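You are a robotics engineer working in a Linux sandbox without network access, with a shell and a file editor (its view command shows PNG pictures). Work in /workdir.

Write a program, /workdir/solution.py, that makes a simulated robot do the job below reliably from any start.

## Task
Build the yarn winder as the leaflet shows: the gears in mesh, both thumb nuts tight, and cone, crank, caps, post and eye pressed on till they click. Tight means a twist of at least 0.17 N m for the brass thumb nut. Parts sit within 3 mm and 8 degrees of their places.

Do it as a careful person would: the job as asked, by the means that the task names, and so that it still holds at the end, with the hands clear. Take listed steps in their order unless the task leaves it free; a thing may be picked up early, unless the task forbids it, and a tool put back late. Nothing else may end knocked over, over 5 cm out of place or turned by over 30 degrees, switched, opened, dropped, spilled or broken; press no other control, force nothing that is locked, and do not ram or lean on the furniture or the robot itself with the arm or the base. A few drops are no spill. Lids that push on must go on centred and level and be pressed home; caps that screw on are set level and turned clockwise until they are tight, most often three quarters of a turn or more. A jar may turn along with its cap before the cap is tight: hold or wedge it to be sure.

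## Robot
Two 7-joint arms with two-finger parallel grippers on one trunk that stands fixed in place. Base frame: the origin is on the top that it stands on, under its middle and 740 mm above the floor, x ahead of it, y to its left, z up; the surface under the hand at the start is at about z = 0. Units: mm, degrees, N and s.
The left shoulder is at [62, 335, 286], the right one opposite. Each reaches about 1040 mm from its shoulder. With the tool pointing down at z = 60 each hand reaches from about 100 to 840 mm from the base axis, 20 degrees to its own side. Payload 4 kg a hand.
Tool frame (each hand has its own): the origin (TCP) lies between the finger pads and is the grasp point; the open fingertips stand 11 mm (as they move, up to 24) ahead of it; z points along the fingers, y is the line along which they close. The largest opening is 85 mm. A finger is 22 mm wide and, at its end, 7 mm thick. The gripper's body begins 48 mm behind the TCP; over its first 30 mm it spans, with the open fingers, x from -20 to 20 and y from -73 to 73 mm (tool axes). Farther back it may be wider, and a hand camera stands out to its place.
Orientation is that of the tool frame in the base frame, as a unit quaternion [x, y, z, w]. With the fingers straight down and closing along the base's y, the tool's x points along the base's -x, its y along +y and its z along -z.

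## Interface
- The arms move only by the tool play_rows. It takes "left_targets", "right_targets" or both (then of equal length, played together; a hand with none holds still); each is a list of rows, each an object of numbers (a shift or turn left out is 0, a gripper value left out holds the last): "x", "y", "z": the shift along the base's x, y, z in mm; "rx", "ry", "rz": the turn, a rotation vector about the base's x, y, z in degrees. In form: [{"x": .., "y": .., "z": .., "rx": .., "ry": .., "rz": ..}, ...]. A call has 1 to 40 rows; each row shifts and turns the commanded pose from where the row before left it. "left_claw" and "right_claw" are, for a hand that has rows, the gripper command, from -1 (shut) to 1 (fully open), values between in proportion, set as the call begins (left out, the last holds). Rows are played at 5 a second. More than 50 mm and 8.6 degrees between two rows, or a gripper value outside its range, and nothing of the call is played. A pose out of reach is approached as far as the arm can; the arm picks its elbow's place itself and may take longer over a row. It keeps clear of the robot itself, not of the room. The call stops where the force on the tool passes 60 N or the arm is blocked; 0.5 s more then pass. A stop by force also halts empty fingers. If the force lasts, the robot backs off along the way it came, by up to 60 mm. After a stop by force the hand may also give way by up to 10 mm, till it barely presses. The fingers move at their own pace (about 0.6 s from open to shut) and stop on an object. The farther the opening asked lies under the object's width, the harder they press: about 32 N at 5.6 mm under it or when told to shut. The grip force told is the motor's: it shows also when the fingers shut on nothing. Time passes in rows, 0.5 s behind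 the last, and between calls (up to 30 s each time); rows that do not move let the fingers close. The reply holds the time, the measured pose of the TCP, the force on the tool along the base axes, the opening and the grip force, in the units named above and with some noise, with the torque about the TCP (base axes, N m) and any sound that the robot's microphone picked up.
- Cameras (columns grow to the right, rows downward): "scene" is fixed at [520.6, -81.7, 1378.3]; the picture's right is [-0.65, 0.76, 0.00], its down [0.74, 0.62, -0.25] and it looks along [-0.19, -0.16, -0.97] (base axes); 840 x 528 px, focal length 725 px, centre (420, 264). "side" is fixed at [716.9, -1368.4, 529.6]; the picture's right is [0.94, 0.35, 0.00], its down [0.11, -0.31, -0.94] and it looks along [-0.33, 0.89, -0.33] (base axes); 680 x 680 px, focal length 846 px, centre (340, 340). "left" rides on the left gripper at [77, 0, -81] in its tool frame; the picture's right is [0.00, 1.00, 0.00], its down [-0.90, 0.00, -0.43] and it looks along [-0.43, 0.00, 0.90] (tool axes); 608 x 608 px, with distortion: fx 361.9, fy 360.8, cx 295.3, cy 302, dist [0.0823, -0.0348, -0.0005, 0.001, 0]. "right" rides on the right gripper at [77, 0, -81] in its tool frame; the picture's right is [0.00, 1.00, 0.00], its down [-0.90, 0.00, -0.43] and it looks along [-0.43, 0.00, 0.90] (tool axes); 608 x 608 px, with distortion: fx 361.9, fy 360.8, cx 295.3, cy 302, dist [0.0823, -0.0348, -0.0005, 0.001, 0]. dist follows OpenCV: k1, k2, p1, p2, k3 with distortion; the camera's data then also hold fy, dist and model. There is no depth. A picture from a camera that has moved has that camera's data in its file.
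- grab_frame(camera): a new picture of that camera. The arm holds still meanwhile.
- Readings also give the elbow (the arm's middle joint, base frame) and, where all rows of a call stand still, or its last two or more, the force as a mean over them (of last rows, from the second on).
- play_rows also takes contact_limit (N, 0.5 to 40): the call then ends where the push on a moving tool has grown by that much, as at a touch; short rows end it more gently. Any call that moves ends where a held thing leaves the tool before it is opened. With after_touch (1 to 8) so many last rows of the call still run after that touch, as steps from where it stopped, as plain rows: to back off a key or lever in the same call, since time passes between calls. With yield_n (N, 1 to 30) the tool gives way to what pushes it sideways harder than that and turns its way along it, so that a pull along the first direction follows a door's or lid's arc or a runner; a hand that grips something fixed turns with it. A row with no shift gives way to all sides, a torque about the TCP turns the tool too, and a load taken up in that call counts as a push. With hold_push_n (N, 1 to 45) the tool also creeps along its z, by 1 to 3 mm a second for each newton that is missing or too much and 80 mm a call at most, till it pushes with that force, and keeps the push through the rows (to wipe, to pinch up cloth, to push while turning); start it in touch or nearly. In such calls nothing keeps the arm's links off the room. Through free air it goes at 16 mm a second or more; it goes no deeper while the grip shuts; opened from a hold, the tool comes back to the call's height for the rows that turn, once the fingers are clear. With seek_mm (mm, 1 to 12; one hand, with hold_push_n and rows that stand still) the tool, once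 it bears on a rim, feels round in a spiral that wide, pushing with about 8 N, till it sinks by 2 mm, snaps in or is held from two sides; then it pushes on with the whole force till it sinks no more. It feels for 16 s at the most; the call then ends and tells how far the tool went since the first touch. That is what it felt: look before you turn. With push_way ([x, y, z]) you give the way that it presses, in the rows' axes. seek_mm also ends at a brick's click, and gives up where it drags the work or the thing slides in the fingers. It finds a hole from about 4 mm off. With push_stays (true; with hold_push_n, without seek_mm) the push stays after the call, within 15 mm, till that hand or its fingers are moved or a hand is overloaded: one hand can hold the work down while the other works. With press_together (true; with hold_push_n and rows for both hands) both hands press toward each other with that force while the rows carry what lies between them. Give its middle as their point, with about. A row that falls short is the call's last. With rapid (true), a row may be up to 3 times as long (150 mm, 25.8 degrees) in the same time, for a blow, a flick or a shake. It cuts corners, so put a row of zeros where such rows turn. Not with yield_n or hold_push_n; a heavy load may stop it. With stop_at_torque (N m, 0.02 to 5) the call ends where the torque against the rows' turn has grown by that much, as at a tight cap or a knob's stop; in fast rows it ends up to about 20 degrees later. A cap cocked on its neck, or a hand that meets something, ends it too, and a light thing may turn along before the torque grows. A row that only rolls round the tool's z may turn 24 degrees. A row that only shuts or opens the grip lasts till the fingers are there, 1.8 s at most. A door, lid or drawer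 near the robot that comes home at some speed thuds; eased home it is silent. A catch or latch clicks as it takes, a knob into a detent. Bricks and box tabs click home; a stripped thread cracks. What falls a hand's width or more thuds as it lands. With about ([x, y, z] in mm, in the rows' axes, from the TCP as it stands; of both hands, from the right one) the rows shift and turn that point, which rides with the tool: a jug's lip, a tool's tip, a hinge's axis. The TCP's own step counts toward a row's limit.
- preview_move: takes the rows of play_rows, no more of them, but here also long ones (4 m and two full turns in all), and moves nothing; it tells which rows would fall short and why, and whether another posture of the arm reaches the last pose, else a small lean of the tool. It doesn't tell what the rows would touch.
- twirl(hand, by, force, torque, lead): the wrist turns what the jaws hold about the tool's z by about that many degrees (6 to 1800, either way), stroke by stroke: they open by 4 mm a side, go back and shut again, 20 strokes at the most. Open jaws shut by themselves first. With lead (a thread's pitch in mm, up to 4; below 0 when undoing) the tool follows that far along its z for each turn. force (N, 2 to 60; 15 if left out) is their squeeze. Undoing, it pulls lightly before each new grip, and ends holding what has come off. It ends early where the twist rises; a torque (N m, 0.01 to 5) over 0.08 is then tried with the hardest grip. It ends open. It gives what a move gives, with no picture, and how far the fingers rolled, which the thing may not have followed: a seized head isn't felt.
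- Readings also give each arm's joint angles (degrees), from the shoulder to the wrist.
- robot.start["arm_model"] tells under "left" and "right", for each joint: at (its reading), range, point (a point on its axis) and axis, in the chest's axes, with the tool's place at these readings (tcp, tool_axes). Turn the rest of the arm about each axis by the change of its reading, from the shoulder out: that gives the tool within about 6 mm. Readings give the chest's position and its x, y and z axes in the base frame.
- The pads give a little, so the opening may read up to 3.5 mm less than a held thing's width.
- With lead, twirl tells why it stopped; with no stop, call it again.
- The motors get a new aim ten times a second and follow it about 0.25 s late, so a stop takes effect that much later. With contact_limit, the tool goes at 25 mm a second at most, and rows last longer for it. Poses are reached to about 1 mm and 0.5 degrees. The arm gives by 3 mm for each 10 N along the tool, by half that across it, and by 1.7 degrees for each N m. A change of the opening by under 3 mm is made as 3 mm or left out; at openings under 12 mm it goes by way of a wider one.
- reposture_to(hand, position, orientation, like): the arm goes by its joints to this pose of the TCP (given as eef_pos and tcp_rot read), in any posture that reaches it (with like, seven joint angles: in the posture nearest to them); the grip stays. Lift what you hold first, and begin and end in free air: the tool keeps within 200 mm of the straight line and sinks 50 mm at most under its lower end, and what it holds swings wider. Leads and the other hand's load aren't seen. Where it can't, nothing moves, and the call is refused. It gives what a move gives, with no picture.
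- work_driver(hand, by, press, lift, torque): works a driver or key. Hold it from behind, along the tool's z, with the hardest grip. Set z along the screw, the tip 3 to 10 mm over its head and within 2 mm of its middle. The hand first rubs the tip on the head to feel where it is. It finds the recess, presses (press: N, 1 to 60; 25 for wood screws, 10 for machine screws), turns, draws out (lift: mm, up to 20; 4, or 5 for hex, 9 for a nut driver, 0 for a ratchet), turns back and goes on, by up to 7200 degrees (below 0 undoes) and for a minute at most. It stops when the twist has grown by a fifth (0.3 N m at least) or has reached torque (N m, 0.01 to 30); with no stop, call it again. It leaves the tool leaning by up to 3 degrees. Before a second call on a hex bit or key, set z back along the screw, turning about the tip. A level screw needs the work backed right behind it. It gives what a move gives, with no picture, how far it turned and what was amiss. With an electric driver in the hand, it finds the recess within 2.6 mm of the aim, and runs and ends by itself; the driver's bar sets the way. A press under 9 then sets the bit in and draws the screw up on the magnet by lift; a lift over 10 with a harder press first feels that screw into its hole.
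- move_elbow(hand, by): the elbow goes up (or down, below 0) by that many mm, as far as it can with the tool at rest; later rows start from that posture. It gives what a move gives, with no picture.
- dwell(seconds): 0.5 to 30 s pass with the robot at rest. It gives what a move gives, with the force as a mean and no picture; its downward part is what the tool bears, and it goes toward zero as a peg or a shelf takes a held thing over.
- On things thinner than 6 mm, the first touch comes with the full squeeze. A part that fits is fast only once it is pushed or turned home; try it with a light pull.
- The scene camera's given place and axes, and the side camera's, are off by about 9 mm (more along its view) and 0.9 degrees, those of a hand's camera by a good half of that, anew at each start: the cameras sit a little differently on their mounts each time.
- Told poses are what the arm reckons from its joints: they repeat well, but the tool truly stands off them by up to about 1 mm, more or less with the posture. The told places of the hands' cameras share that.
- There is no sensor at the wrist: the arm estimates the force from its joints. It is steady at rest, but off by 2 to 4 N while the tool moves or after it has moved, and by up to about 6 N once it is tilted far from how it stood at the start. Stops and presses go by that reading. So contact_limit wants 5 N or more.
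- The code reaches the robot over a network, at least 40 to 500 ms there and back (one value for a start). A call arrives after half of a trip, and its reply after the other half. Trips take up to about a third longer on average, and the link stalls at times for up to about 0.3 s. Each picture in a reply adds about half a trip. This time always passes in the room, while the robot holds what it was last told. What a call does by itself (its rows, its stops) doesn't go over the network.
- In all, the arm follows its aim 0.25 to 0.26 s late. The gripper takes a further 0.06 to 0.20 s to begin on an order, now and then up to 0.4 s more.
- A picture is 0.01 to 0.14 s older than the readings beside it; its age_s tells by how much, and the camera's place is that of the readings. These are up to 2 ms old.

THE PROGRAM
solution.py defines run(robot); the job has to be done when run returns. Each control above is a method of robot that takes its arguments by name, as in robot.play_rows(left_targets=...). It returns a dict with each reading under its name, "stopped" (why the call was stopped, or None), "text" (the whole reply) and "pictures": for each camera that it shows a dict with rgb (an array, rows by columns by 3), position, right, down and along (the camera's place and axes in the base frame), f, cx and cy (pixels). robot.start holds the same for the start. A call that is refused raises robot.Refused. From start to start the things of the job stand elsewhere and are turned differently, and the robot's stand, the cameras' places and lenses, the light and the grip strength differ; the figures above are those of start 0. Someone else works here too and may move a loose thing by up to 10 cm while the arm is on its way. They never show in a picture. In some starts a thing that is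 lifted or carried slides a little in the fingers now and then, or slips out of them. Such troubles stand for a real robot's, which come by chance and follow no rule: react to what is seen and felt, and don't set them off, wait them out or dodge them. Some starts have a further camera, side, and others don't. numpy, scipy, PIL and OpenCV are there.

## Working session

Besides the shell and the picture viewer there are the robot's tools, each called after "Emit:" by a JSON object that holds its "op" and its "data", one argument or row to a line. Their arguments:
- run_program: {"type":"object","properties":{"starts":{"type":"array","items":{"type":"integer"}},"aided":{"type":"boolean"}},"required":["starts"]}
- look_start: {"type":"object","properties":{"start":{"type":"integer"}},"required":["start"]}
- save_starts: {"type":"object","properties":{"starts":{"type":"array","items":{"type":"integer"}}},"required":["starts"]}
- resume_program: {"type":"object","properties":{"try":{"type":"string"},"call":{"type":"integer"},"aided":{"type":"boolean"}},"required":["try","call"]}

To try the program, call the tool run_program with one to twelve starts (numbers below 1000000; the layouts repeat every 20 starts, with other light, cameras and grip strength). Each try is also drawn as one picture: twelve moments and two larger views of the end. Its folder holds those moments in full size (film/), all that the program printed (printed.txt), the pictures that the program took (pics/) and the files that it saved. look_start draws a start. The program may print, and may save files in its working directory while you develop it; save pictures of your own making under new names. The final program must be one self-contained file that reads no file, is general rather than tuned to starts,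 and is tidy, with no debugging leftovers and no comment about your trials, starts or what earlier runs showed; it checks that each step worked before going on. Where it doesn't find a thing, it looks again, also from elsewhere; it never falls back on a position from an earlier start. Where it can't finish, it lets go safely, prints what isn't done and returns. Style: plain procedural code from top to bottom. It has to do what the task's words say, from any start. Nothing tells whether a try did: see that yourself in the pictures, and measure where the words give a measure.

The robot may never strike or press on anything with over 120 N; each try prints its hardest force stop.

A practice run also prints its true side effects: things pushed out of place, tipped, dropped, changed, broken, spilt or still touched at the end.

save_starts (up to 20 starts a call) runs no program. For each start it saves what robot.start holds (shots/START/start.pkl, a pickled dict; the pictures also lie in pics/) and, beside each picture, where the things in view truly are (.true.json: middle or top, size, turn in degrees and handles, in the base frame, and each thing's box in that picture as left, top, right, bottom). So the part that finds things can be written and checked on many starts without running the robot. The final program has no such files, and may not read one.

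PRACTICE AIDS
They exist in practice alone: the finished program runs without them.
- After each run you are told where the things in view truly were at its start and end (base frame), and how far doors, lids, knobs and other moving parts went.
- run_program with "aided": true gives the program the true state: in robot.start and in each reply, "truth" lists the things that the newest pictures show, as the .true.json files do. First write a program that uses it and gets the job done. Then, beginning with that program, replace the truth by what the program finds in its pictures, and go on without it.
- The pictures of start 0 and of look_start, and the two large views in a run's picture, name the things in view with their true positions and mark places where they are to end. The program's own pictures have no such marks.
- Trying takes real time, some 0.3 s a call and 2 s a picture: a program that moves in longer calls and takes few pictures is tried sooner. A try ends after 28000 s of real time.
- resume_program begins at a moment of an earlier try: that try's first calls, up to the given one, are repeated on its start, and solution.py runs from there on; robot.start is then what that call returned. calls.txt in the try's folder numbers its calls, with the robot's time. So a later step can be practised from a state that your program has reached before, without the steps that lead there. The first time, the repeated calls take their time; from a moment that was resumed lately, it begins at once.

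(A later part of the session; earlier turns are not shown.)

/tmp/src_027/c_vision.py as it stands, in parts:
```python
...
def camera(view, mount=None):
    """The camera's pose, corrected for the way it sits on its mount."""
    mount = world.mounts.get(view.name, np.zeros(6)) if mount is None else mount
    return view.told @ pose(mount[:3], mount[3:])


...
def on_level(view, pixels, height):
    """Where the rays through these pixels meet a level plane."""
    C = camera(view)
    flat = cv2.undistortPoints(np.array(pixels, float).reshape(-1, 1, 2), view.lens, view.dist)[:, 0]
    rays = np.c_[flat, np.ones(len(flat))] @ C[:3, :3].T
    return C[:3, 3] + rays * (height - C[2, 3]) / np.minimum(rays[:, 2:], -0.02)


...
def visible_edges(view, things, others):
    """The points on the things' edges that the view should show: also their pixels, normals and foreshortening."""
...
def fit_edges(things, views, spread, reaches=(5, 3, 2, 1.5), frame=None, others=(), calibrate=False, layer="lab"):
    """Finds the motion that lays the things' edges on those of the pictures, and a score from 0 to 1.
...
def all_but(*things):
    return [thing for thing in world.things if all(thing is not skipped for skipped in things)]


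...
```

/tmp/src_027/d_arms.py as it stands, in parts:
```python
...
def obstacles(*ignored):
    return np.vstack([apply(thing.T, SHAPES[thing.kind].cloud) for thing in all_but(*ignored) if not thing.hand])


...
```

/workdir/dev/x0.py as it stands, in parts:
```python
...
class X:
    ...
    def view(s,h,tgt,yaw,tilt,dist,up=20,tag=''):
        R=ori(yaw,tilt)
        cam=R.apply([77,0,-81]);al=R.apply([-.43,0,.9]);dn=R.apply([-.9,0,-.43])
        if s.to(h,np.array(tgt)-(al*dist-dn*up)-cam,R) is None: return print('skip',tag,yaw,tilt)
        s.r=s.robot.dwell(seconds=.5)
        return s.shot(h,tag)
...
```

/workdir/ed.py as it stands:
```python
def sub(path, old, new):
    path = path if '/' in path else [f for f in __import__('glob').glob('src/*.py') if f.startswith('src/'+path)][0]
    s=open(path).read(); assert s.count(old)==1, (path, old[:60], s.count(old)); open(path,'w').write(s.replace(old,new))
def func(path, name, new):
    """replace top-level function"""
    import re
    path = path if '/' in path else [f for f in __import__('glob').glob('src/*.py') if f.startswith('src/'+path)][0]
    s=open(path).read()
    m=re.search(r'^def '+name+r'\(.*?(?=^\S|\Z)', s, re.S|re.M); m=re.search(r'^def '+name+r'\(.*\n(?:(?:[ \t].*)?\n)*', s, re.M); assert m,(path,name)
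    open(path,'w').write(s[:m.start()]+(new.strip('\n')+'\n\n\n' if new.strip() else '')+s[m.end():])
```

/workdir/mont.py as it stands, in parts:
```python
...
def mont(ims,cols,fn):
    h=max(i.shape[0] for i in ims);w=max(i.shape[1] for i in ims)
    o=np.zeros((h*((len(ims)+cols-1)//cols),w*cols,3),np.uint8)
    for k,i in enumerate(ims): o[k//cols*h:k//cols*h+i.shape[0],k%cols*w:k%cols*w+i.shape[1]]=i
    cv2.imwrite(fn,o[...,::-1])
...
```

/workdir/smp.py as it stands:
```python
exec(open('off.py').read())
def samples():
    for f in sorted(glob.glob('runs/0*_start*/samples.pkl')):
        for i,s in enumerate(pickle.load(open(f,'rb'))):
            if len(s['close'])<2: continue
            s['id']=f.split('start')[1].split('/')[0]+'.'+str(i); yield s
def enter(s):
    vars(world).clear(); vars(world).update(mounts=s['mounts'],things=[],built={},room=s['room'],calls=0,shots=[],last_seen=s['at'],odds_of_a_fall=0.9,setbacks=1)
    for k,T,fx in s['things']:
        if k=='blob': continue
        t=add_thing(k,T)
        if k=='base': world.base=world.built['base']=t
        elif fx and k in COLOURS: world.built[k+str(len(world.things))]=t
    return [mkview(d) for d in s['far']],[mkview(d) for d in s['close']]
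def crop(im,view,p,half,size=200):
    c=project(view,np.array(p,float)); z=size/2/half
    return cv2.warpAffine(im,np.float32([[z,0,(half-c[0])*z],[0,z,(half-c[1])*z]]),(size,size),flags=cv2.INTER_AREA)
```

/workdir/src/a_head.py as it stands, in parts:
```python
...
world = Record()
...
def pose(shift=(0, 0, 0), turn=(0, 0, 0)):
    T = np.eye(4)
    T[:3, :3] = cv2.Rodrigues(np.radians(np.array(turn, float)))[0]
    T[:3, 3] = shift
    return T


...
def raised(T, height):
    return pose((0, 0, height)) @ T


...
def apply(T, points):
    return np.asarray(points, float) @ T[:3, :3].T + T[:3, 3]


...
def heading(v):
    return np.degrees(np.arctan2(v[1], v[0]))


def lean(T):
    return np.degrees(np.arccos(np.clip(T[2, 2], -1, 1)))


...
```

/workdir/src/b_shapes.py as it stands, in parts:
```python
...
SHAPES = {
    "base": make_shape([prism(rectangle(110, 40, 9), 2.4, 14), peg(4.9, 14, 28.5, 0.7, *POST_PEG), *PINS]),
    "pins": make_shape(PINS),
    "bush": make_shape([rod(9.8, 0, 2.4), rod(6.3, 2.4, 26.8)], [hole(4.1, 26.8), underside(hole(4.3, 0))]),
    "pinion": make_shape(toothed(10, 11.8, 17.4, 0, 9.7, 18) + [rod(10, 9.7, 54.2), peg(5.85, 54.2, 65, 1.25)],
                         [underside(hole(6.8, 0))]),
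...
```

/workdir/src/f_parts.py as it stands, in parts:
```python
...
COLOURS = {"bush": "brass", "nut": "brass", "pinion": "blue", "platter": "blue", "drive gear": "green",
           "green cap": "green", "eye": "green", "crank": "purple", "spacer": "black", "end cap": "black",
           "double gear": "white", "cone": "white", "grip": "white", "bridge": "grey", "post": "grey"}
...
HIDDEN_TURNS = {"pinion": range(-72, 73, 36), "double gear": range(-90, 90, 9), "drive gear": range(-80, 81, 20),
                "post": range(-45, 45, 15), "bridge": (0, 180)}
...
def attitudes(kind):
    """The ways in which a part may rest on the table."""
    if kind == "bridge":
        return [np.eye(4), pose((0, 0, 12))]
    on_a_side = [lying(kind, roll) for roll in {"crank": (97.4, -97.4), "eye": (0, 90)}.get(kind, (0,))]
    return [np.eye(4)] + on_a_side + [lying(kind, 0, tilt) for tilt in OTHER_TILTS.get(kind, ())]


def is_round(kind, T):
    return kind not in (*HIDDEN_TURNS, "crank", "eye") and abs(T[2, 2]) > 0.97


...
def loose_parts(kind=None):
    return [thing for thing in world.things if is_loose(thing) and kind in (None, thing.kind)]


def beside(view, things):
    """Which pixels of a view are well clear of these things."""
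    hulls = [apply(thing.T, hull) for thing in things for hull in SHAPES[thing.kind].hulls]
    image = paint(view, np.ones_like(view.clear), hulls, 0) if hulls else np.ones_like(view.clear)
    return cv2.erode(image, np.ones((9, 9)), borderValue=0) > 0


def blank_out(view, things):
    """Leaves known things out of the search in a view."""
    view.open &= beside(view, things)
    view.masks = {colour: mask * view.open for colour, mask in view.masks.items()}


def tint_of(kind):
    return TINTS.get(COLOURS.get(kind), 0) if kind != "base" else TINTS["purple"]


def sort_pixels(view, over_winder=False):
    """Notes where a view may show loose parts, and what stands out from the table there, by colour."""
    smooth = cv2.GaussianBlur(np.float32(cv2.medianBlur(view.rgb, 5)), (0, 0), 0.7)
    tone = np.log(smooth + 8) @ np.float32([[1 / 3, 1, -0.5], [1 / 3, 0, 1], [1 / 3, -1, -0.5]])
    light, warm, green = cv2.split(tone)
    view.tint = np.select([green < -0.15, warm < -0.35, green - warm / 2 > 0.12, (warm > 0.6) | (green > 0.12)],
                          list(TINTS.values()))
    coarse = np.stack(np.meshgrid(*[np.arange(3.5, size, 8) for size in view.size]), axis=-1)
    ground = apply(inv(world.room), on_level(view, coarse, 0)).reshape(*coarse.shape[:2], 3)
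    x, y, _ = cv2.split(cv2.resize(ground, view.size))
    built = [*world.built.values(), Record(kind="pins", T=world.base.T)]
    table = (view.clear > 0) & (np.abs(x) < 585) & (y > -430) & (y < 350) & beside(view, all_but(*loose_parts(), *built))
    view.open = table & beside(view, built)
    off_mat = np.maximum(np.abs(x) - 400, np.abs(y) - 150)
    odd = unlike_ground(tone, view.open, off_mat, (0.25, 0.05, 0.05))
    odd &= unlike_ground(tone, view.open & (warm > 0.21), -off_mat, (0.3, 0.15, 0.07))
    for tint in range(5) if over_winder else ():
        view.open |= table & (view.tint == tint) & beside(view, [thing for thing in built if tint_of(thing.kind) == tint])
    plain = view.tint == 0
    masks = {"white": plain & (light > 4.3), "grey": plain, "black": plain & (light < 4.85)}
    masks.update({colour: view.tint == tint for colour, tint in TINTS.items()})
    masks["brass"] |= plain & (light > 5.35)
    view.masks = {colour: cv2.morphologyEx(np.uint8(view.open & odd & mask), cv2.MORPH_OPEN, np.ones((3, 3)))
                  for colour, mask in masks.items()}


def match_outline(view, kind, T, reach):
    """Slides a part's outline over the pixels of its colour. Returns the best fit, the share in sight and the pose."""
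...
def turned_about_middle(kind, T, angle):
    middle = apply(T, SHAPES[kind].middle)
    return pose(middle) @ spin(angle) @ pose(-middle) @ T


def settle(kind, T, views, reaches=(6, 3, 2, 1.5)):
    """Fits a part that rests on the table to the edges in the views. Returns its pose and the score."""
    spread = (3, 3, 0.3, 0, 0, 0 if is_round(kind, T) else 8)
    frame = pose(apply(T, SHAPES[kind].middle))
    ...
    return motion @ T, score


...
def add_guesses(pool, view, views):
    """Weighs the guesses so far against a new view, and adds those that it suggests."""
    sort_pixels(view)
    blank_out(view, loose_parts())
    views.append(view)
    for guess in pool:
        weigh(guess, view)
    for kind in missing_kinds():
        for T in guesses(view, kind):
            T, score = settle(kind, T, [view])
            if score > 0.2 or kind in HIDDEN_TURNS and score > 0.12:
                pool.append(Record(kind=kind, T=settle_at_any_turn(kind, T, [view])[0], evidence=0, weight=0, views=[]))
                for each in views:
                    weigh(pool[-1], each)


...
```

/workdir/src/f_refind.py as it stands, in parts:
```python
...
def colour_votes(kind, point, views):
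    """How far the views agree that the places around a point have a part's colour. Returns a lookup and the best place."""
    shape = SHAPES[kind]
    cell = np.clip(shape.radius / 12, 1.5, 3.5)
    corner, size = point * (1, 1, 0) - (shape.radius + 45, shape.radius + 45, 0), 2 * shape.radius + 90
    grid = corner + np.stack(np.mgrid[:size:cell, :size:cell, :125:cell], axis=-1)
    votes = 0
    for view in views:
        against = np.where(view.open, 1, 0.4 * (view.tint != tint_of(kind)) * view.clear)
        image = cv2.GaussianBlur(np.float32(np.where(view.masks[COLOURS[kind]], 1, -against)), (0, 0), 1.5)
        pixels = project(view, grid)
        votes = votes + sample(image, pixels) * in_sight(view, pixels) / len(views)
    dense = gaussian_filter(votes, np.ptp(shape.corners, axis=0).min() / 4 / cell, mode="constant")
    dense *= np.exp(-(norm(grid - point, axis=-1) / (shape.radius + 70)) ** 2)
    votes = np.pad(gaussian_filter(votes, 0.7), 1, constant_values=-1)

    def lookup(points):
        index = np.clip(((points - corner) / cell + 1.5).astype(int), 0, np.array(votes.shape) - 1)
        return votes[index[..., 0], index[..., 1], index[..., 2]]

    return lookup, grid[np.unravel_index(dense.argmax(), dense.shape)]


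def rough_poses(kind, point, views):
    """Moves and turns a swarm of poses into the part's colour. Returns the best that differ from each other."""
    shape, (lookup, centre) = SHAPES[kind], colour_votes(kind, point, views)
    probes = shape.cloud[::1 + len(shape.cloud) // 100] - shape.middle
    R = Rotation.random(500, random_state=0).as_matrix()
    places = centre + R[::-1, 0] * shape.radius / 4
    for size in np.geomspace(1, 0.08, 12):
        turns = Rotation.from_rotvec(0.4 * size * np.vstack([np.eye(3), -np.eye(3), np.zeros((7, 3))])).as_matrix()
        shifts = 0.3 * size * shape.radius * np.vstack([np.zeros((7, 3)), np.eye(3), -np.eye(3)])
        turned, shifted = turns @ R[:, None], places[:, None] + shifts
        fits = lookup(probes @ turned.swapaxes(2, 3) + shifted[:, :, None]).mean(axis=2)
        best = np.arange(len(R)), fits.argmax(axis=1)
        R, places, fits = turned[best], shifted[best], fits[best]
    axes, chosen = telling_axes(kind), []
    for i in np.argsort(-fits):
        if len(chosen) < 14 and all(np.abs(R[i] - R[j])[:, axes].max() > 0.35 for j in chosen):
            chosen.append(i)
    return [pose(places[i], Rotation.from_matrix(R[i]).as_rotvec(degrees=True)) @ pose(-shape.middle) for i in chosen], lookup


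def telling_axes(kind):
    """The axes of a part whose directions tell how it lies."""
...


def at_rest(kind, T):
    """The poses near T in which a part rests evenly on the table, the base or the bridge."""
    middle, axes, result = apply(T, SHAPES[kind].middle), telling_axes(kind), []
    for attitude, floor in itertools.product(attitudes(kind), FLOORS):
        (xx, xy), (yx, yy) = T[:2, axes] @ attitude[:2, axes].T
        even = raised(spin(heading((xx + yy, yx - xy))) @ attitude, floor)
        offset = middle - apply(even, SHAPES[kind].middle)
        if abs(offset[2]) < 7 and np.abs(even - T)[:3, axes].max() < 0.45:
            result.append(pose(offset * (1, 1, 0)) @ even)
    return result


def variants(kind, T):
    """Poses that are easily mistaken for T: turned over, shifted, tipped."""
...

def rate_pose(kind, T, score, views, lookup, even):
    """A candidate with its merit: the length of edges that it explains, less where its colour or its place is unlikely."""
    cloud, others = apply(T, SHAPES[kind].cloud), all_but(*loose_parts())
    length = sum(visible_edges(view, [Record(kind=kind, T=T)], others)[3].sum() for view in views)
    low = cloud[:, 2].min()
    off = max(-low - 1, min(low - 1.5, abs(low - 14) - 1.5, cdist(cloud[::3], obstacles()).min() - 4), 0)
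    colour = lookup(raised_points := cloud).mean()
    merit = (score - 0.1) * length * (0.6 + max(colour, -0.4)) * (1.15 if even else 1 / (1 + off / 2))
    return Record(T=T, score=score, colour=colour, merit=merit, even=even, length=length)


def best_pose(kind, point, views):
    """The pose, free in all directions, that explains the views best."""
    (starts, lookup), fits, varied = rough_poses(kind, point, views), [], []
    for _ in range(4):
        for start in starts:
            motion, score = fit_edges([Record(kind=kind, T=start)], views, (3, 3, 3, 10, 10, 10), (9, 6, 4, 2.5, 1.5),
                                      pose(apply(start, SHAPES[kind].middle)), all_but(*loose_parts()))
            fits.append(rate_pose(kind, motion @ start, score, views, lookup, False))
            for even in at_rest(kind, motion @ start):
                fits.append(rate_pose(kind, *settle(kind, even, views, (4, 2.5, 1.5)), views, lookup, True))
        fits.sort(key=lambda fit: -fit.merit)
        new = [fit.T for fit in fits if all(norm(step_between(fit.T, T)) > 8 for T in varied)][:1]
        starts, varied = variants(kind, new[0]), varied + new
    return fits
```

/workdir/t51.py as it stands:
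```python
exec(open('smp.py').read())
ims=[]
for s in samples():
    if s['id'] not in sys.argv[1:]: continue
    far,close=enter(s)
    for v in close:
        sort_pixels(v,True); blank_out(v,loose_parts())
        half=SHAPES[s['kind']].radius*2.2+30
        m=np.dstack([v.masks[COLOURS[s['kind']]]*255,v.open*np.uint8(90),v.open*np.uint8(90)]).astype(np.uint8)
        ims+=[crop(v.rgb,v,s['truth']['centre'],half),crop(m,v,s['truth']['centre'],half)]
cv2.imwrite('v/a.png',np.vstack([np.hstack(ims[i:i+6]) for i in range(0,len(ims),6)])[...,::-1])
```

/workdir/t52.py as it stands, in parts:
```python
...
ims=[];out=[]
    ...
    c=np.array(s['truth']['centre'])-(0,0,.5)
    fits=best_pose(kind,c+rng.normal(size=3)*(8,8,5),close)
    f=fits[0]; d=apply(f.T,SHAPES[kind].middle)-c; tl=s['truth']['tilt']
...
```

```bash
cd /workdir && cat > /tmp/e3.py <<'E'
from ed import *
func('f_refind','rate_pose','''
def rate_pose(kind, T, views, lookup, even):
    """A candidate and its merit: the length of edges that it explains, less where its colour or place is unlikely."""
    thing, cloud, others = Record(kind=kind, T=T), apply(T, SHAPES[kind].cloud), all_but(*loose_parts())
    lengths = np.array([visible_edges(view, [thing], others)[3].sum() for view in views])
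    scores = np.array([fit_edges([thing], [view], (0.3, 0.3, 0.3, 0, 0, 0), (2, 1.5), others=others)[1] for view in views])
    low = cloud[:, 2].min()
    off = max(-low - 1, min(low - 1.5, abs(low - 14) - 1.5, cdist(cloud[::3], obstacles()).min() - 4), 0)
    thing.score, thing.colour = scores @ lengths / (lengths.sum() + 1), lookup(cloud).mean()
    thing.merit = (thing.score - 0.15) * lengths.sum() * max(0.6 + thing.colour, 0.2) * (1.15 if even else 1 / (1 + off / 2))
    thing.even = even  #D
    return thing
''')
func('f_refind','best_pose','''
def best_pose(kind, point, views):
    """The pose, free in all directions, that explains the views best."""
    (starts, lookup), fits, varied = rough_poses(kind, point, views), [], []
    for _ in range(5):
        for start in starts:
            motion, score = fit_edges([Record(kind=kind, T=start)], views, (3, 3, 3, 10, 10, 10), (9, 6, 4, 2.5, 1.5),
                                      pose(apply(start, SHAPES[kind].middle)), all_but(*loose_parts()))
            fits.append(rate_pose(kind, motion @ start, views, lookup, False))
            fits += [rate_pose(kind, settle(kind, even, views)[0], views, lookup, True) for even in at_rest(kind, fits[-1].T)]
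        fits.sort(key=lambda fit: -fit.merit)
        new = [fit.T for fit in fits if all(difference(kind, fit.T, T) > 0.15 for T in varied)][:1]
        starts, varied = [start for T in new for start in variants(kind, T)], varied + new
    return fits
''')
sub('f_refind','''def at_rest(''','''def difference(kind, A, B):
    return max(np.abs(A - B)[:3, telling_axes(kind)].max(), norm(apply(A - B, SHAPES[kind].middle)) / 30)


def at_rest(''')
func('f_refind','rough_poses','''
def rough_poses(kind, lookup, centre):
    """Moves and turns a swarm of poses into a part's colour. Returns the best that differ from each other."""
    shape = SHAPES[kind]
    probes = shape.cloud[::1 + len(shape.cloud) // 100] - shape.middle
    R = Rotation.random(500, random_state=0).as_matrix()
    places = centre + R[::-1, 0] * shape.radius / 4
    for size in np.geomspace(1, 0.08, 12):
        turns = Rotation.from_rotvec(0.4 * size * np.vstack([np.eye(3), -np.eye(3), np.zeros((7, 3))])).as_matrix()
        shifts = 0.3 * size * shape.radius * np.vstack([np.zeros((7, 3)), np.eye(3), -np.eye(3)])
        turned, shifted = turns @ R[:, None], places[:, None] + shifts
        fits = lookup(probes @ turned.swapaxes(2, 3) + shifted[:, :, None]).mean(axis=2)
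        best = np.arange(len(R)), fits.argmax(axis=1)
        R, places, fits = turned[best], shifted[best], fits[best]
    chosen = []
    for i in np.argsort(-fits):
        T = pose(places[i], Rotation.from_matrix(R[i]).as_rotvec(degrees=True)) @ pose(-shape.middle)
        if len(chosen) < 20 and all(difference(kind, T, other) > 0.35 for other in chosen):
            chosen.append(T)
    middle = pose(apply(chosen[0], shape.middle), (0, 0, heading(chosen[0][:3, 0])))
    return chosen + [middle @ pose(turn=(turn, 0, 0)) @ pose(-shape.middle) for turn in (0, 180)]
''')
sub('f_refind','''    (starts, lookup), fits, varied = rough_poses(kind, point, views), [], []
''','''    lookup, centre = colour_votes(kind, point, views)
    starts, fits, varied = rough_poses(kind, lookup, centre), [], []
''')
E
python3 /tmp/e3.py; (OMP_NUM_THREADS=1 python3 t52.py 0 > /tmp/o0 & OMP_NUM_THREADS=1 python3 t52.py 1 > /tmp/o1; wait; cat /tmp/o0 /tmp/o1 | sort -k2,2V)
```

```text
Still running in the background as job /tmp/bash_jobs.1000/9ef073a990a1 (pid 6874).
```

```bash
cat /tmp/bash_jobs.1000/9ef073a990a1/stdout /tmp/bash_jobs.1000/9ef073a990a1/stderr
```

```text
BAD 42.6 nut tilt 26 z 13.5 20s d [2.1 0.3 3.4] lean 154 even 0 score 0.31 col 0.59 merit 90 | rival lean 124 merit 45
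BAD 46.6 bridge tilt 37 z 50.5 28s d [ 39.8  -9.7 -20.2] lean 118 even 0 score 0.33 col -0.06 merit 89 | rival lean 146 merit 24
ok  41.0 crank tilt 0 z 22.5 42s d [-0.1 -1.1 -0.5] lean 0 even 1 score 0.55 col 0.63 merit 376 | rival lean 28 merit 16
ok  41.1 nut tilt 180 z 6.5 41s d [ 0.6 -1.1  0.4] lean 180 even 1 score 0.59 col 0.38 merit 214 | rival lean 0 merit 57
ok  41.2 end cap tilt 0 z 6.5 40s d [-0.3 -0.1 -0.3] lean 0 even 1 score 0.49 col 0.76 merit 96 | rival lean 27 merit 26
ok  41.3 grip tilt 180 z 11.5 30s d [ 0.5 -0.1  0.2] lean 0 even 1 score 0.68 col 0.34 merit 136 | rival lean 154 merit 25
ok  41.4 platter tilt 0 z 13.5 37s d [ 0.3 -0.8 -0.2] lean 0 even 1 score 0.69 col 0.66 merit 607 | rival lean 178 merit 10
ok  42.0 grip tilt 0 z 25.5 21s d [-0.  -0.1  0.5] lean 0 even 1 score 0.82 col 0.50 merit 210 | rival lean 127 merit 19
ok  42.1 nut tilt 180 z 6.5 29s d [-0.   0.7  1.2] lean 180 even 1 score 0.56 col 0.57 merit 264 | rival lean 0 merit 153
ok  42.2 spacer tilt 0 z 29.5 19s d [0.2 0.6 0.6] lean 0 even 1 score 0.68 col 0.02 merit 91 | rival lean 135 merit 8
ok  42.3 platter tilt 0 z 13.5 32s d [ 1.5  0.2 -0.8] lean 0 even 1 score 0.66 col 0.63 merit 578 | rival lean 158 merit 10
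ok  42.4 spacer tilt 90 z 21.5 27s d [-0.2  0.7  0.6] lean 90 even 1 score 0.60 col 0.53 merit 155 | rival lean 58 merit 30
ok  42.5 double gear tilt 123 z 16.5 97s d [0.2 1.  1.3] lean 123 even 0 score 0.49 col 0.64 merit 593 | rival lean 59 merit 6
ok  42.7 pinion tilt 113 z 16.5 40s d [-0.1  0.4  1.2] lean 113 even 0 score 0.53 col 0.67 merit 426 | rival lean 67 merit 15
ok  42.8 end cap tilt 180 z 6.5 19s d [ 0.6  0.1 -0.1] lean 180 even 1 score 0.53 col 0.71 merit 107 | rival lean 20 merit 29
ok  42.9 bush tilt 98 z 7.5 19s d [-0.   0.4  0.6] lean 98 even 1 score 0.50 col 0.50 merit 133 | rival lean 92 merit 31
ok  42.10 bush tilt 0 z 13.5 30s d [ 0.1  0.3 -0.2] lean 0 even 1 score 0.62 col 0.65 merit 248 | rival lean 180 merit 34
ok  42.11 bush tilt 98 z 7.5 22s d [ 1.  -0.1  0.6] lean 98 even 1 score 0.46 col 0.45 merit 110 | rival lean 94 merit 25
ok  42.12 bridge tilt 180 z 17.5 54s d [ 1.6 -0.2 -0.2] lean 0 even 1 score 0.77 col 0.29 merit 932 | rival lean 30 merit 166
ok  46.0 nut tilt 180 z 6.5 22s d [0.2 0.3 0.6] lean 180 even 1 score 0.49 col 0.55 merit 219 | rival lean 0 merit 82
ok  46.1 nut tilt 0 z 20.5 29s d [-0.3 -0.1 -0. ] lean 0 even 1 score 0.76 col 0.33 merit 211 | rival lean 178 merit 118
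ok  46.2 spacer tilt 90 z 7.5 27s d [-0.4  0.7  0. ] lean 90 even 1 score 0.33 col 0.54 merit 63 | rival lean 165 merit 6
ok  46.3 end cap tilt 180 z 6.5 21s d [ 0.5  0.2 -0.3] lean 180 even 1 score 0.43 col 0.63 merit 73 | rival lean 0 merit 45
ok  46.4 crank tilt 0 z 22.5 29s d [ 0.5 -1.   0.2] lean 0 even 1 score 0.50 col 0.58 merit 323 | rival lean 27 merit 28
ok  46.7 platter tilt 16 z 20.5 32s d [ 0.5 -1.9  0.2] lean 16 even 0 score 0.65 col 0.62 merit 458 | rival lean 163 merit 47
ok  46.8 spacer tilt 90 z 21.5 21s d [ 0.8 -1.3  0. ] lean 90 even 1 score 0.52 col 0.54 merit 115 | rival lean 151 merit 16
ok  58.0 spacer tilt 90 z 21.5 22s d [-0.3  0.   0.3] lean 90 even 1 score 0.66 col 0.51 merit 173 | rival lean 38 merit 12
ok  58.1 nut tilt 180 z 6.5 26s d [-0.9  0.1  0.8] lean 180 even 1 score 0.55 col 0.32 merit 208 | rival lean 0 merit 72
ok  58.2 bridge tilt 2 z 18.5 42s d [0.  0.2 0.7] lean 2 even 0 score 0.83 col 0.20 merit 796 | rival lean 36 merit 78
ok  58.3 pinion tilt 101 z 27.5 50s d [-0.5  0.6  0.2] lean 101 even 0 score 0.49 col 0.68 merit 381 | rival lean 79 merit 140
ok  58.4 nut tilt 180 z 6.5 25s d [-0.1 -0.3  0.3] lean 178 even 0 score 0.62 col 0.45 merit 239 | rival lean 0 merit 82
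ok  58.5 double gear tilt 0 z 18.5 91s d [-1.  -0.4 -0.5] lean 0 even 0 score 0.49 col 0.67 merit 888 | rival lean 26 merit 88
ok  58.6 crank tilt 90 z 11.5 25s d [-0.   0.8  0.2] lean 90 even 1 score 0.68 col 0.62 merit 416 | rival lean 90 merit 216
ok  58.7 spacer tilt 90 z 7.5 21s d [-0.6  0.4  0.2] lean 90 even 1 score 0.59 col 0.77 merit 187 | rival lean 28 merit 11
ok  58.8 drive gear tilt 3 z 56.5 57s d [-0.8 -0.1  0.3] lean 3 even 0 score 0.47 col 0.72 merit 622 | rival lean 177 merit 162
ok  58.9 grip tilt 0 z 11.5 15s d [-0.5  0.6  0.2] lean 0 even 1 score 0.77 col 0.57 merit 204 | rival lean 147 merit 25
```

```bash
cd /workdir && cat > /tmp/e4.py <<'E'
from ed import *
sub('f_parts','''    view.open = table & beside(view, built)
''','''    free = beside(view, built)
    view.open = table & free
''')
sub('f_parts','''    for tint in range(5) if over_winder else ():''','''    odd |= cv2.dilate(np.uint8(free), np.ones((17, 17))) == 0
    for tint in range(5) if over_winder else ():''')
sub('f_refind','''        against = np.where(view.open, 1, 0.4 * (view.tint != tint_of(kind)) * view.clear)
''','''        against = 0.5 * view.open + 0.5 * (view.tint != tint_of(kind)) * view.clear
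''')
sub('f_refind','''        starts, varied = [start for T in new for start in variants(kind, T)], varied + new
''','''        if fits[0].score > 0.45 and any(difference(kind, fits[0].T, T) < 0.15 for T in varied):
            break
        starts, varied = [start for T in new for start in variants(kind, T)], varied + new
''')
E
python3 /tmp/e4.py; OMP_NUM_THREADS=1 python3 t52.py 46.6 42.12 58.2 46.2 42.2 46.3;  python3 t51.py 46.6 46.2
```

```text
ok  42.2 spacer tilt 0 z 29.5 8s d [0.2 0.6 0.6] lean 0 even 1 score 0.68 col -0.05 merit 80 | rival lean 30 merit 10
ok  42.12 bridge tilt 180 z 17.5 16s d [ 1.6 -0.2 -0.2] lean 0 even 1 score 0.77 col 0.40 merit 1048 | rival lean 108 merit 50
ok  46.2 spacer tilt 90 z 7.5 27s d [-0.4  0.7  0. ] lean 90 even 1 score 0.33 col 0.64 merit 70 | rival lean 15 merit 8
ok  46.3 end cap tilt 180 z 6.5 21s d [ 0.5  0.3 -0.3] lean 180 even 1 score 0.43 col 0.73 merit 79 | rival lean 2 merit 50
ok  46.6 bridge tilt 37 z 50.5 18s d [ 0.1  0.7 -0.9] lean 37 even 0 score 0.53 col 0.14 merit 382 | rival lean 95 merit 27
ok  58.2 bridge tilt 2 z 18.5 26s d [0.  0.2 0.7] lean 2 even 0 score 0.83 col 0.33 merit 931 | rival lean 59 merit 58
```

View /workdir/v/a.png

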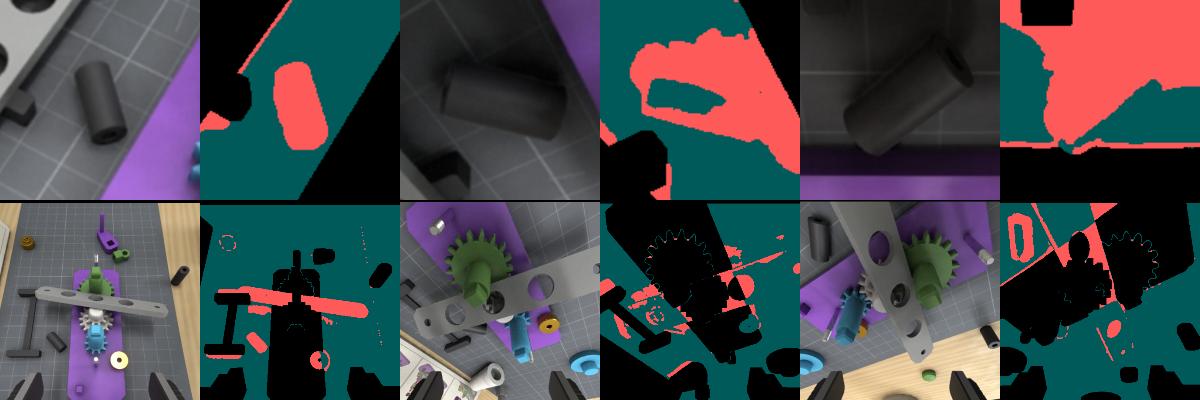

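```bash
cd /workdir && cat > /tmp/e5.py <<'E'
from ed import *
func('f_parts','guesses','''
def floor_at(view, pixel):
    """The height of what a part seen at this pixel would lie on: the bridge, the base or the table."""
    for name, floor in (("bridge", 54), ("base", 14)):
        if name in world.built:
            place = apply(inv(world.built[name].T), on_level(view, pixel, floor + 7)[0])
            if np.all(np.abs(place[:2]) < SHAPES[name].corners[:, :2].max(axis=0)):
                return floor
    return 0


def guesses(view, kind, least_fit=0.5):
    """Yields the poses in which a part of this kind would explain a patch of its colour, and how well."""
    shape = SHAPES[kind]
    _, _, patches, centres = cv2.connectedComponentsWithStats(view.masks[COLOURS[kind]])
    for (_, _, width, height, area), centre in zip(patches[1:], centres[1:]):
        scale = view.lens[0, 0] / norm(on_level(view, centre, 10)[0] - camera(view)[:3, 3])
        extents = np.sort(np.ptp(shape.corners, axis=0)) * scale
        if scale < 0.55 or not 0.3 * extents[0] * extents[1] < area < 10 * extents[1] * extents[2]:
            continue
        for attitude in attitudes(kind):
            attitude = raised(attitude, floor_at(view, centre))
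            middle = apply(attitude, shape.middle)
            T = pose(on_level(view, centre, middle[2])[0] - middle) @ attitude
            any_turn = is_round(kind, T) or kind in HIDDEN_TURNS and kind != "bridge" and abs(T[2, 2]) > 0.97
            reach = int(max(width, height) // 3 + 3)
            for turns in ([0], [0]) if any_turn else (range(0, 360, 24), (-8, 0, 8), (-3, 0, 3)):
                matches = [match_outline(view, kind, turned_about_middle(kind, T, turn), reach) for turn in turns]
                fit, share, T = max(matches, key=lambda match: match[0] * np.sqrt(match[1]))
                reach = max(reach // 3, 3)
            if fit > least_fit and share > least_fit + 0.05:
                yield T, fit
''')
sub('f_parts','for T in guesses(view, kind):','for T, _ in guesses(view, kind):')
E
python3 /tmp/e5.py; cat > t54.py <<'E'
exec(open('smp.py').read())
for n,s in enumerate(samples()):
    if len(sys.argv)==2 and '.' not in sys.argv[1]:
        if n%2!=int(sys.argv[1]): continue
    elif s['id'] not in sys.argv[1:]: continue
    far,close=enter(s); kind=s['kind']; t0=time.time(); c=np.array(s['truth']['centre'])
    blobs=[T[:3,3] for k,T,fx in s['things'] if k=='blob']
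    v=far[-1]; sort_pixels(v,True); blank_out(v,loose_parts())
    true,false=[],[]
    for T,fit in guesses(v,kind,0.2):
        T,score=settle(kind,T,[v]); m=apply(T,SHAPES[kind].middle)
        if norm(m-c)<SHAPES[kind].radius+10: true.append((fit*score,fit,score,norm(m-c)))
        elif all(norm(m-b)>35 for b in blobs): false.append((fit*score,fit,score,norm(m-c)))
    f=lambda L:' '.join('(%.2f %.2f %.2f %.0f)'%x for x in sorted(L)[::-1][:2])
    print(s['id'],kind,s['truth']['tilt'],c[2],'T',f(true),' F',f(false),'%.0fs'%(time.time()-t0),flush=True)
E
(OMP_NUM_THREADS=1 python3 t54.py 0 > /tmp/o0 & OMP_NUM_THREADS=1 python3 t54.py 1 > /tmp/o1; wait; cat /tmp/o0 /tmp/o1 | sort -k1,1V)
```

```text
41.0 crank 0 23.0 T (0.70 0.90 0.78 1) (0.40 0.84 0.48 17)  F  1s
41.1 nut 180 7.0 T (0.63 0.91 0.70 3) (0.63 0.89 0.70 3)  F  1s
41.2 end cap 0 7.0 T (0.66 0.80 0.82 1) (0.51 0.83 0.61 1)  F (0.35 0.76 0.46 475) (0.32 0.68 0.47 72) 2s
41.3 grip 180 12.0 T (0.44 0.67 0.65 17) (0.21 0.71 0.30 12)  F (0.05 0.28 0.19 52) 1s
41.4 platter 0 14.0 T (0.77 0.96 0.81 1) (0.40 0.87 0.46 2)  F  1s
42.0 grip 0 26.0 T (0.74 0.90 0.82 0) (0.34 0.92 0.37 4)  F (0.50 0.80 0.62 442) (0.39 0.84 0.46 446) 1s
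42.1 nut 180 7.0 T (0.71 0.96 0.74 1) (0.69 0.92 0.75 1)  F  1s
42.2 spacer 0 30.0 T (0.77 0.94 0.82 1)  F (0.28 0.85 0.33 473) (0.13 0.59 0.23 471) 1s
42.3 platter 0 14.0 T (0.69 0.94 0.74 1) (0.37 0.90 0.41 3)  F  1s
42.4 spacer 90 22.0 T (0.67 0.99 0.68 1) (0.16 0.59 0.27 14)  F (0.27 0.92 0.29 447) (0.26 0.87 0.30 468) 1s
42.5 double gear 123 17.0 T (0.43 0.90 0.48 2) (0.16 0.75 0.22 6)  F (0.06 0.43 0.14 83) (0.06 0.40 0.14 63) 1s
42.6 nut 26 14.0 T   F (0.17 0.64 0.26 225) (0.10 0.58 0.17 239) 1s
42.7 pinion 113 17.0 T (0.30 0.90 0.34 5) (0.14 0.62 0.22 28)  F  1s
42.8 end cap 180 7.0 T (0.39 0.88 0.45 1) (0.39 0.96 0.41 2)  F (0.23 0.51 0.45 260) (0.21 0.78 0.26 294) 2s
42.9 bush 98 8.0 T (0.42 0.82 0.52 2) (0.18 0.57 0.31 7)  F (0.19 0.86 0.22 393) (0.07 0.59 0.12 400) 1s
42.10 bush 0 14.0 T   F  1s
42.11 bush 98 8.0 T (0.59 0.86 0.69 1) (0.15 0.60 0.25 7)  F (0.14 0.80 0.17 515) (0.13 0.68 0.19 508) 1s
42.12 bridge 180 18.0 T (0.37 0.72 0.52 15) (0.32 0.70 0.45 6)  F (0.28 0.85 0.33 258) (0.23 0.83 0.28 281) 2s
46.0 nut 180 7.0 T (0.68 0.93 0.73 1) (0.64 0.92 0.69 1)  F  0s
46.1 nut 0 21.0 T (0.67 0.84 0.80 1) (0.45 0.86 0.52 1)  F  1s
46.2 spacer 90 8.0 T (0.06 0.52 0.12 15) (0.06 0.41 0.15 18)  F (0.34 0.97 0.35 488) 1s
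46.3 end cap 180 7.0 T (0.52 0.96 0.55 1) (0.43 0.96 0.45 1)  F (0.27 0.68 0.39 248) (0.17 0.77 0.23 271) 1s
46.4 crank 0 23.0 T (0.73 0.94 0.78 2) (0.29 0.85 0.34 19)  F  1s
46.6 bridge 37 51.0 T (0.18 0.65 0.27 67) (0.10 0.68 0.15 50)  F (0.05 0.47 0.10 240) (0.04 0.42 0.11 235) 2s
46.7 platter 16 21.0 T (0.49 0.98 0.50 9) (0.44 0.95 0.47 9)  F  1s
46.8 spacer 90 22.0 T (0.62 0.85 0.74 1) (0.17 0.55 0.31 10)  F (0.25 0.83 0.31 124) (0.18 0.63 0.29 133) 1s
58.0 spacer 90 22.0 T (0.50 0.77 0.66 1) (0.13 0.52 0.26 12)  F (0.14 0.82 0.16 286) (0.08 0.63 0.13 284) 1s
58.1 nut 180 7.0 T (0.64 0.88 0.72 2) (0.58 0.83 0.70 2)  F (0.18 0.80 0.22 387) (0.15 0.78 0.19 372) 1s
58.2 bridge 2 19.0 T (0.37 0.70 0.53 3) (0.19 0.57 0.33 25)  F (0.23 0.90 0.25 486) (0.23 0.91 0.25 508) 1s
58.3 pinion 101 28.0 T (0.56 0.98 0.57 1) (0.10 0.68 0.14 29)  F  1s
58.4 nut 180 7.0 T (0.63 0.94 0.68 0) (0.60 0.90 0.66 0)  F (0.15 0.63 0.24 571) (0.13 0.89 0.15 586) 1s
58.5 double gear 0 19.0 T (0.34 0.89 0.38 2) (0.27 0.87 0.31 8)  F (0.14 0.89 0.16 277) (0.10 0.84 0.12 286) 1s
58.6 crank 90 12.0 T (0.71 0.96 0.74 1) (0.44 0.77 0.57 32)  F  1s
58.7 spacer 90 8.0 T (0.71 0.87 0.82 1) (0.19 0.62 0.30 11)  F (0.34 0.83 0.41 208) (0.33 0.95 0.35 267) 1s
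58.8 drive gear 3 57.0 T (0.39 0.91 0.43 11) (0.36 0.92 0.39 11)  F (0.08 0.51 0.15 274) (0.06 0.53 0.11 265) 1s
58.9 grip 0 12.0 T (0.76 0.87 0.87 1) (0.28 0.86 0.32 3)  F (0.46 0.98 0.47 156) (0.33 0.74 0.45 222) 1s
```

```bash
cd /workdir && cat > t55.py <<'E'
exec(open('smp.py').read())
rng=np.random.default_rng(int(sys.argv[1]))
S=list(samples())
for s in [S[i] for i in rng.permutation(len(S))[:11]]:
    far,close=enter(s); t0=time.time()
    kind=rng.choice([k for k in ['end cap','spacer','grip','post','bush','nut'] if k!=s['kind']])
    for v in close: sort_pixels(v,True); blank_out(v,loose_parts())
    c=np.array(s['truth']['centre'])
    f=best_pose(kind,c,close)[0]; m=apply(f.T,SHAPES[kind].middle)
    blobs=[norm(T[:3,3]-m) for k,T,fx in s['things'] if k=='blob']
    near=min((norm(apply(T,SHAPES[k].middle)-m).round(),k) for k,T,fx in s['things'] if k!='blob')
    print(s['id'],s['kind'],'as',kind,'d %.0f blob %.0f'%(norm(m-c),min(blobs,default=999)),near,'lean %.0f even %d score %.2f col %.2f merit %.0f'%(lean(f.T),f.even,f.score,f.colour,f.merit),'%.0fs'%(time.time()-t0),flush=True)
E
(OMP_NUM_THREADS=1 python3 t55.py 0 > /tmp/o0 & OMP_NUM_THREADS=1 python3 t55.py 1 > /tmp/o1; wait; cat /tmp/o0 /tmp/o1 | sort -k1,1V)
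```

```text
41.0 crank as end cap d 34 blob 999 (np.float64(37.0), 'spacer') lean 120 even 0 score 0.27 col 0.17 merit 10 24s
41.0 crank as nut d 118 blob 999 (np.float64(134.0), 'grip') lean 64 even 0 score 0.20 col -0.67 merit 0 10s
41.1 nut as post d 121 blob 248 (np.float64(93.0), 'foot') lean 68 even 0 score 0.30 col -0.06 merit 11 12s
41.2 end cap as nut d 128 blob 151 (np.float64(68.0), 'bridge') lean 133 even 0 score 0.34 col -0.17 merit 0 7s
41.3 grip as end cap d 19 blob 3 (np.float64(61.0), 'spacer') lean 0 even 1 score 0.52 col 0.68 merit 97 15s
41.3 grip as nut d 127 blob 126 (np.float64(67.0), 'drive gear') lean 143 even 0 score 0.71 col -0.55 merit 1 5s
41.4 platter as bush d 126 blob 281 (np.float64(191.0), 'cone') lean 13 even 0 score 0.31 col -0.33 merit 0 15s
42.1 nut as grip d 61 blob 5 (np.float64(50.0), 'base') lean 1 even 0 score 0.75 col -0.07 merit 73 14s
42.2 spacer as bush d 112 blob 193 (np.float64(85.0), 'post') lean 96 even 0 score 0.38 col -0.37 merit 0 11s
42.4 spacer as nut d 79 blob 64 (np.float64(48.0), 'bridge') lean 59 even 0 score 0.19 col -0.63 merit 0 16s
42.6 nut as bush d 5 blob 21 (np.float64(73.0), 'bridge') lean 31 even 0 score 0.23 col 0.80 merit 39 21s
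42.10 bush as grip d 126 blob 151 (np.float64(325.0), 'base') lean 17 even 0 score 0.00 col -0.24 merit -0 3s
42.11 bush as spacer d 43 blob 76 (np.float64(161.0), 'base') lean 80 even 0 score 0.18 col 0.55 merit 7 20s
42.12 bridge as spacer d 30 blob 7 (np.float64(56.0), 'base') lean 21 even 0 score 0.21 col 0.21 merit 13 18s
46.2 spacer as bush d 130 blob 188 (np.float64(103.0), 'bridge') lean 82 even 0 score 0.00 col 0.00 merit -0 5s
46.3 end cap as nut d 120 blob 214 (np.float64(159.0), 'crank') lean 89 even 0 score 0.31 col -0.50 merit 0 13s
46.6 bridge as nut d 54 blob 44 (np.float64(11.0), 'pinion') lean 107 even 0 score 0.24 col -0.50 merit 5 20s
46.7 platter as bush d 100 blob 101 (np.float64(80.0), 'pinion') lean 172 even 0 score 0.31 col -0.10 merit 0 14s
58.0 spacer as grip d 114 blob 999 (np.float64(89.0), 'base') lean 90 even 0 score 0.35 col -0.18 merit 0 14s
58.4 nut as grip d 55 blob 83 (np.float64(34.0), 'end cap') lean 93 even 0 score 0.22 col -0.21 merit 5 22s
58.8 drive gear as grip d 51 blob 19 (np.float64(41.0), 'bush') lean 62 even 0 score 0.27 col 0.18 merit 7 18s
58.9 grip as nut d 130 blob 132 (np.float64(201.0), 'bush') lean 2 even 0 score 0.00 col -0.85 merit -0 7s
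```

```bash
cd /workdir && cat > t56.py <<'E'
exec(open('smp.py').read())
ims=[]
for s in samples():
    if s['id'] not in sys.argv[1:]: continue
    far,close=enter(s)
    for v in close: ims.append(lab(crop(v.rgb,v,s['truth']['centre'],SHAPES[s['kind']].radius*2.2+10,330),s['id']+' tilt %d'%s['truth']['tilt']))
mont(ims,3,'v/a.png')
E
python3 t56.py 41.3 58.9 42.12 58.2
```

```text
(no output)
```

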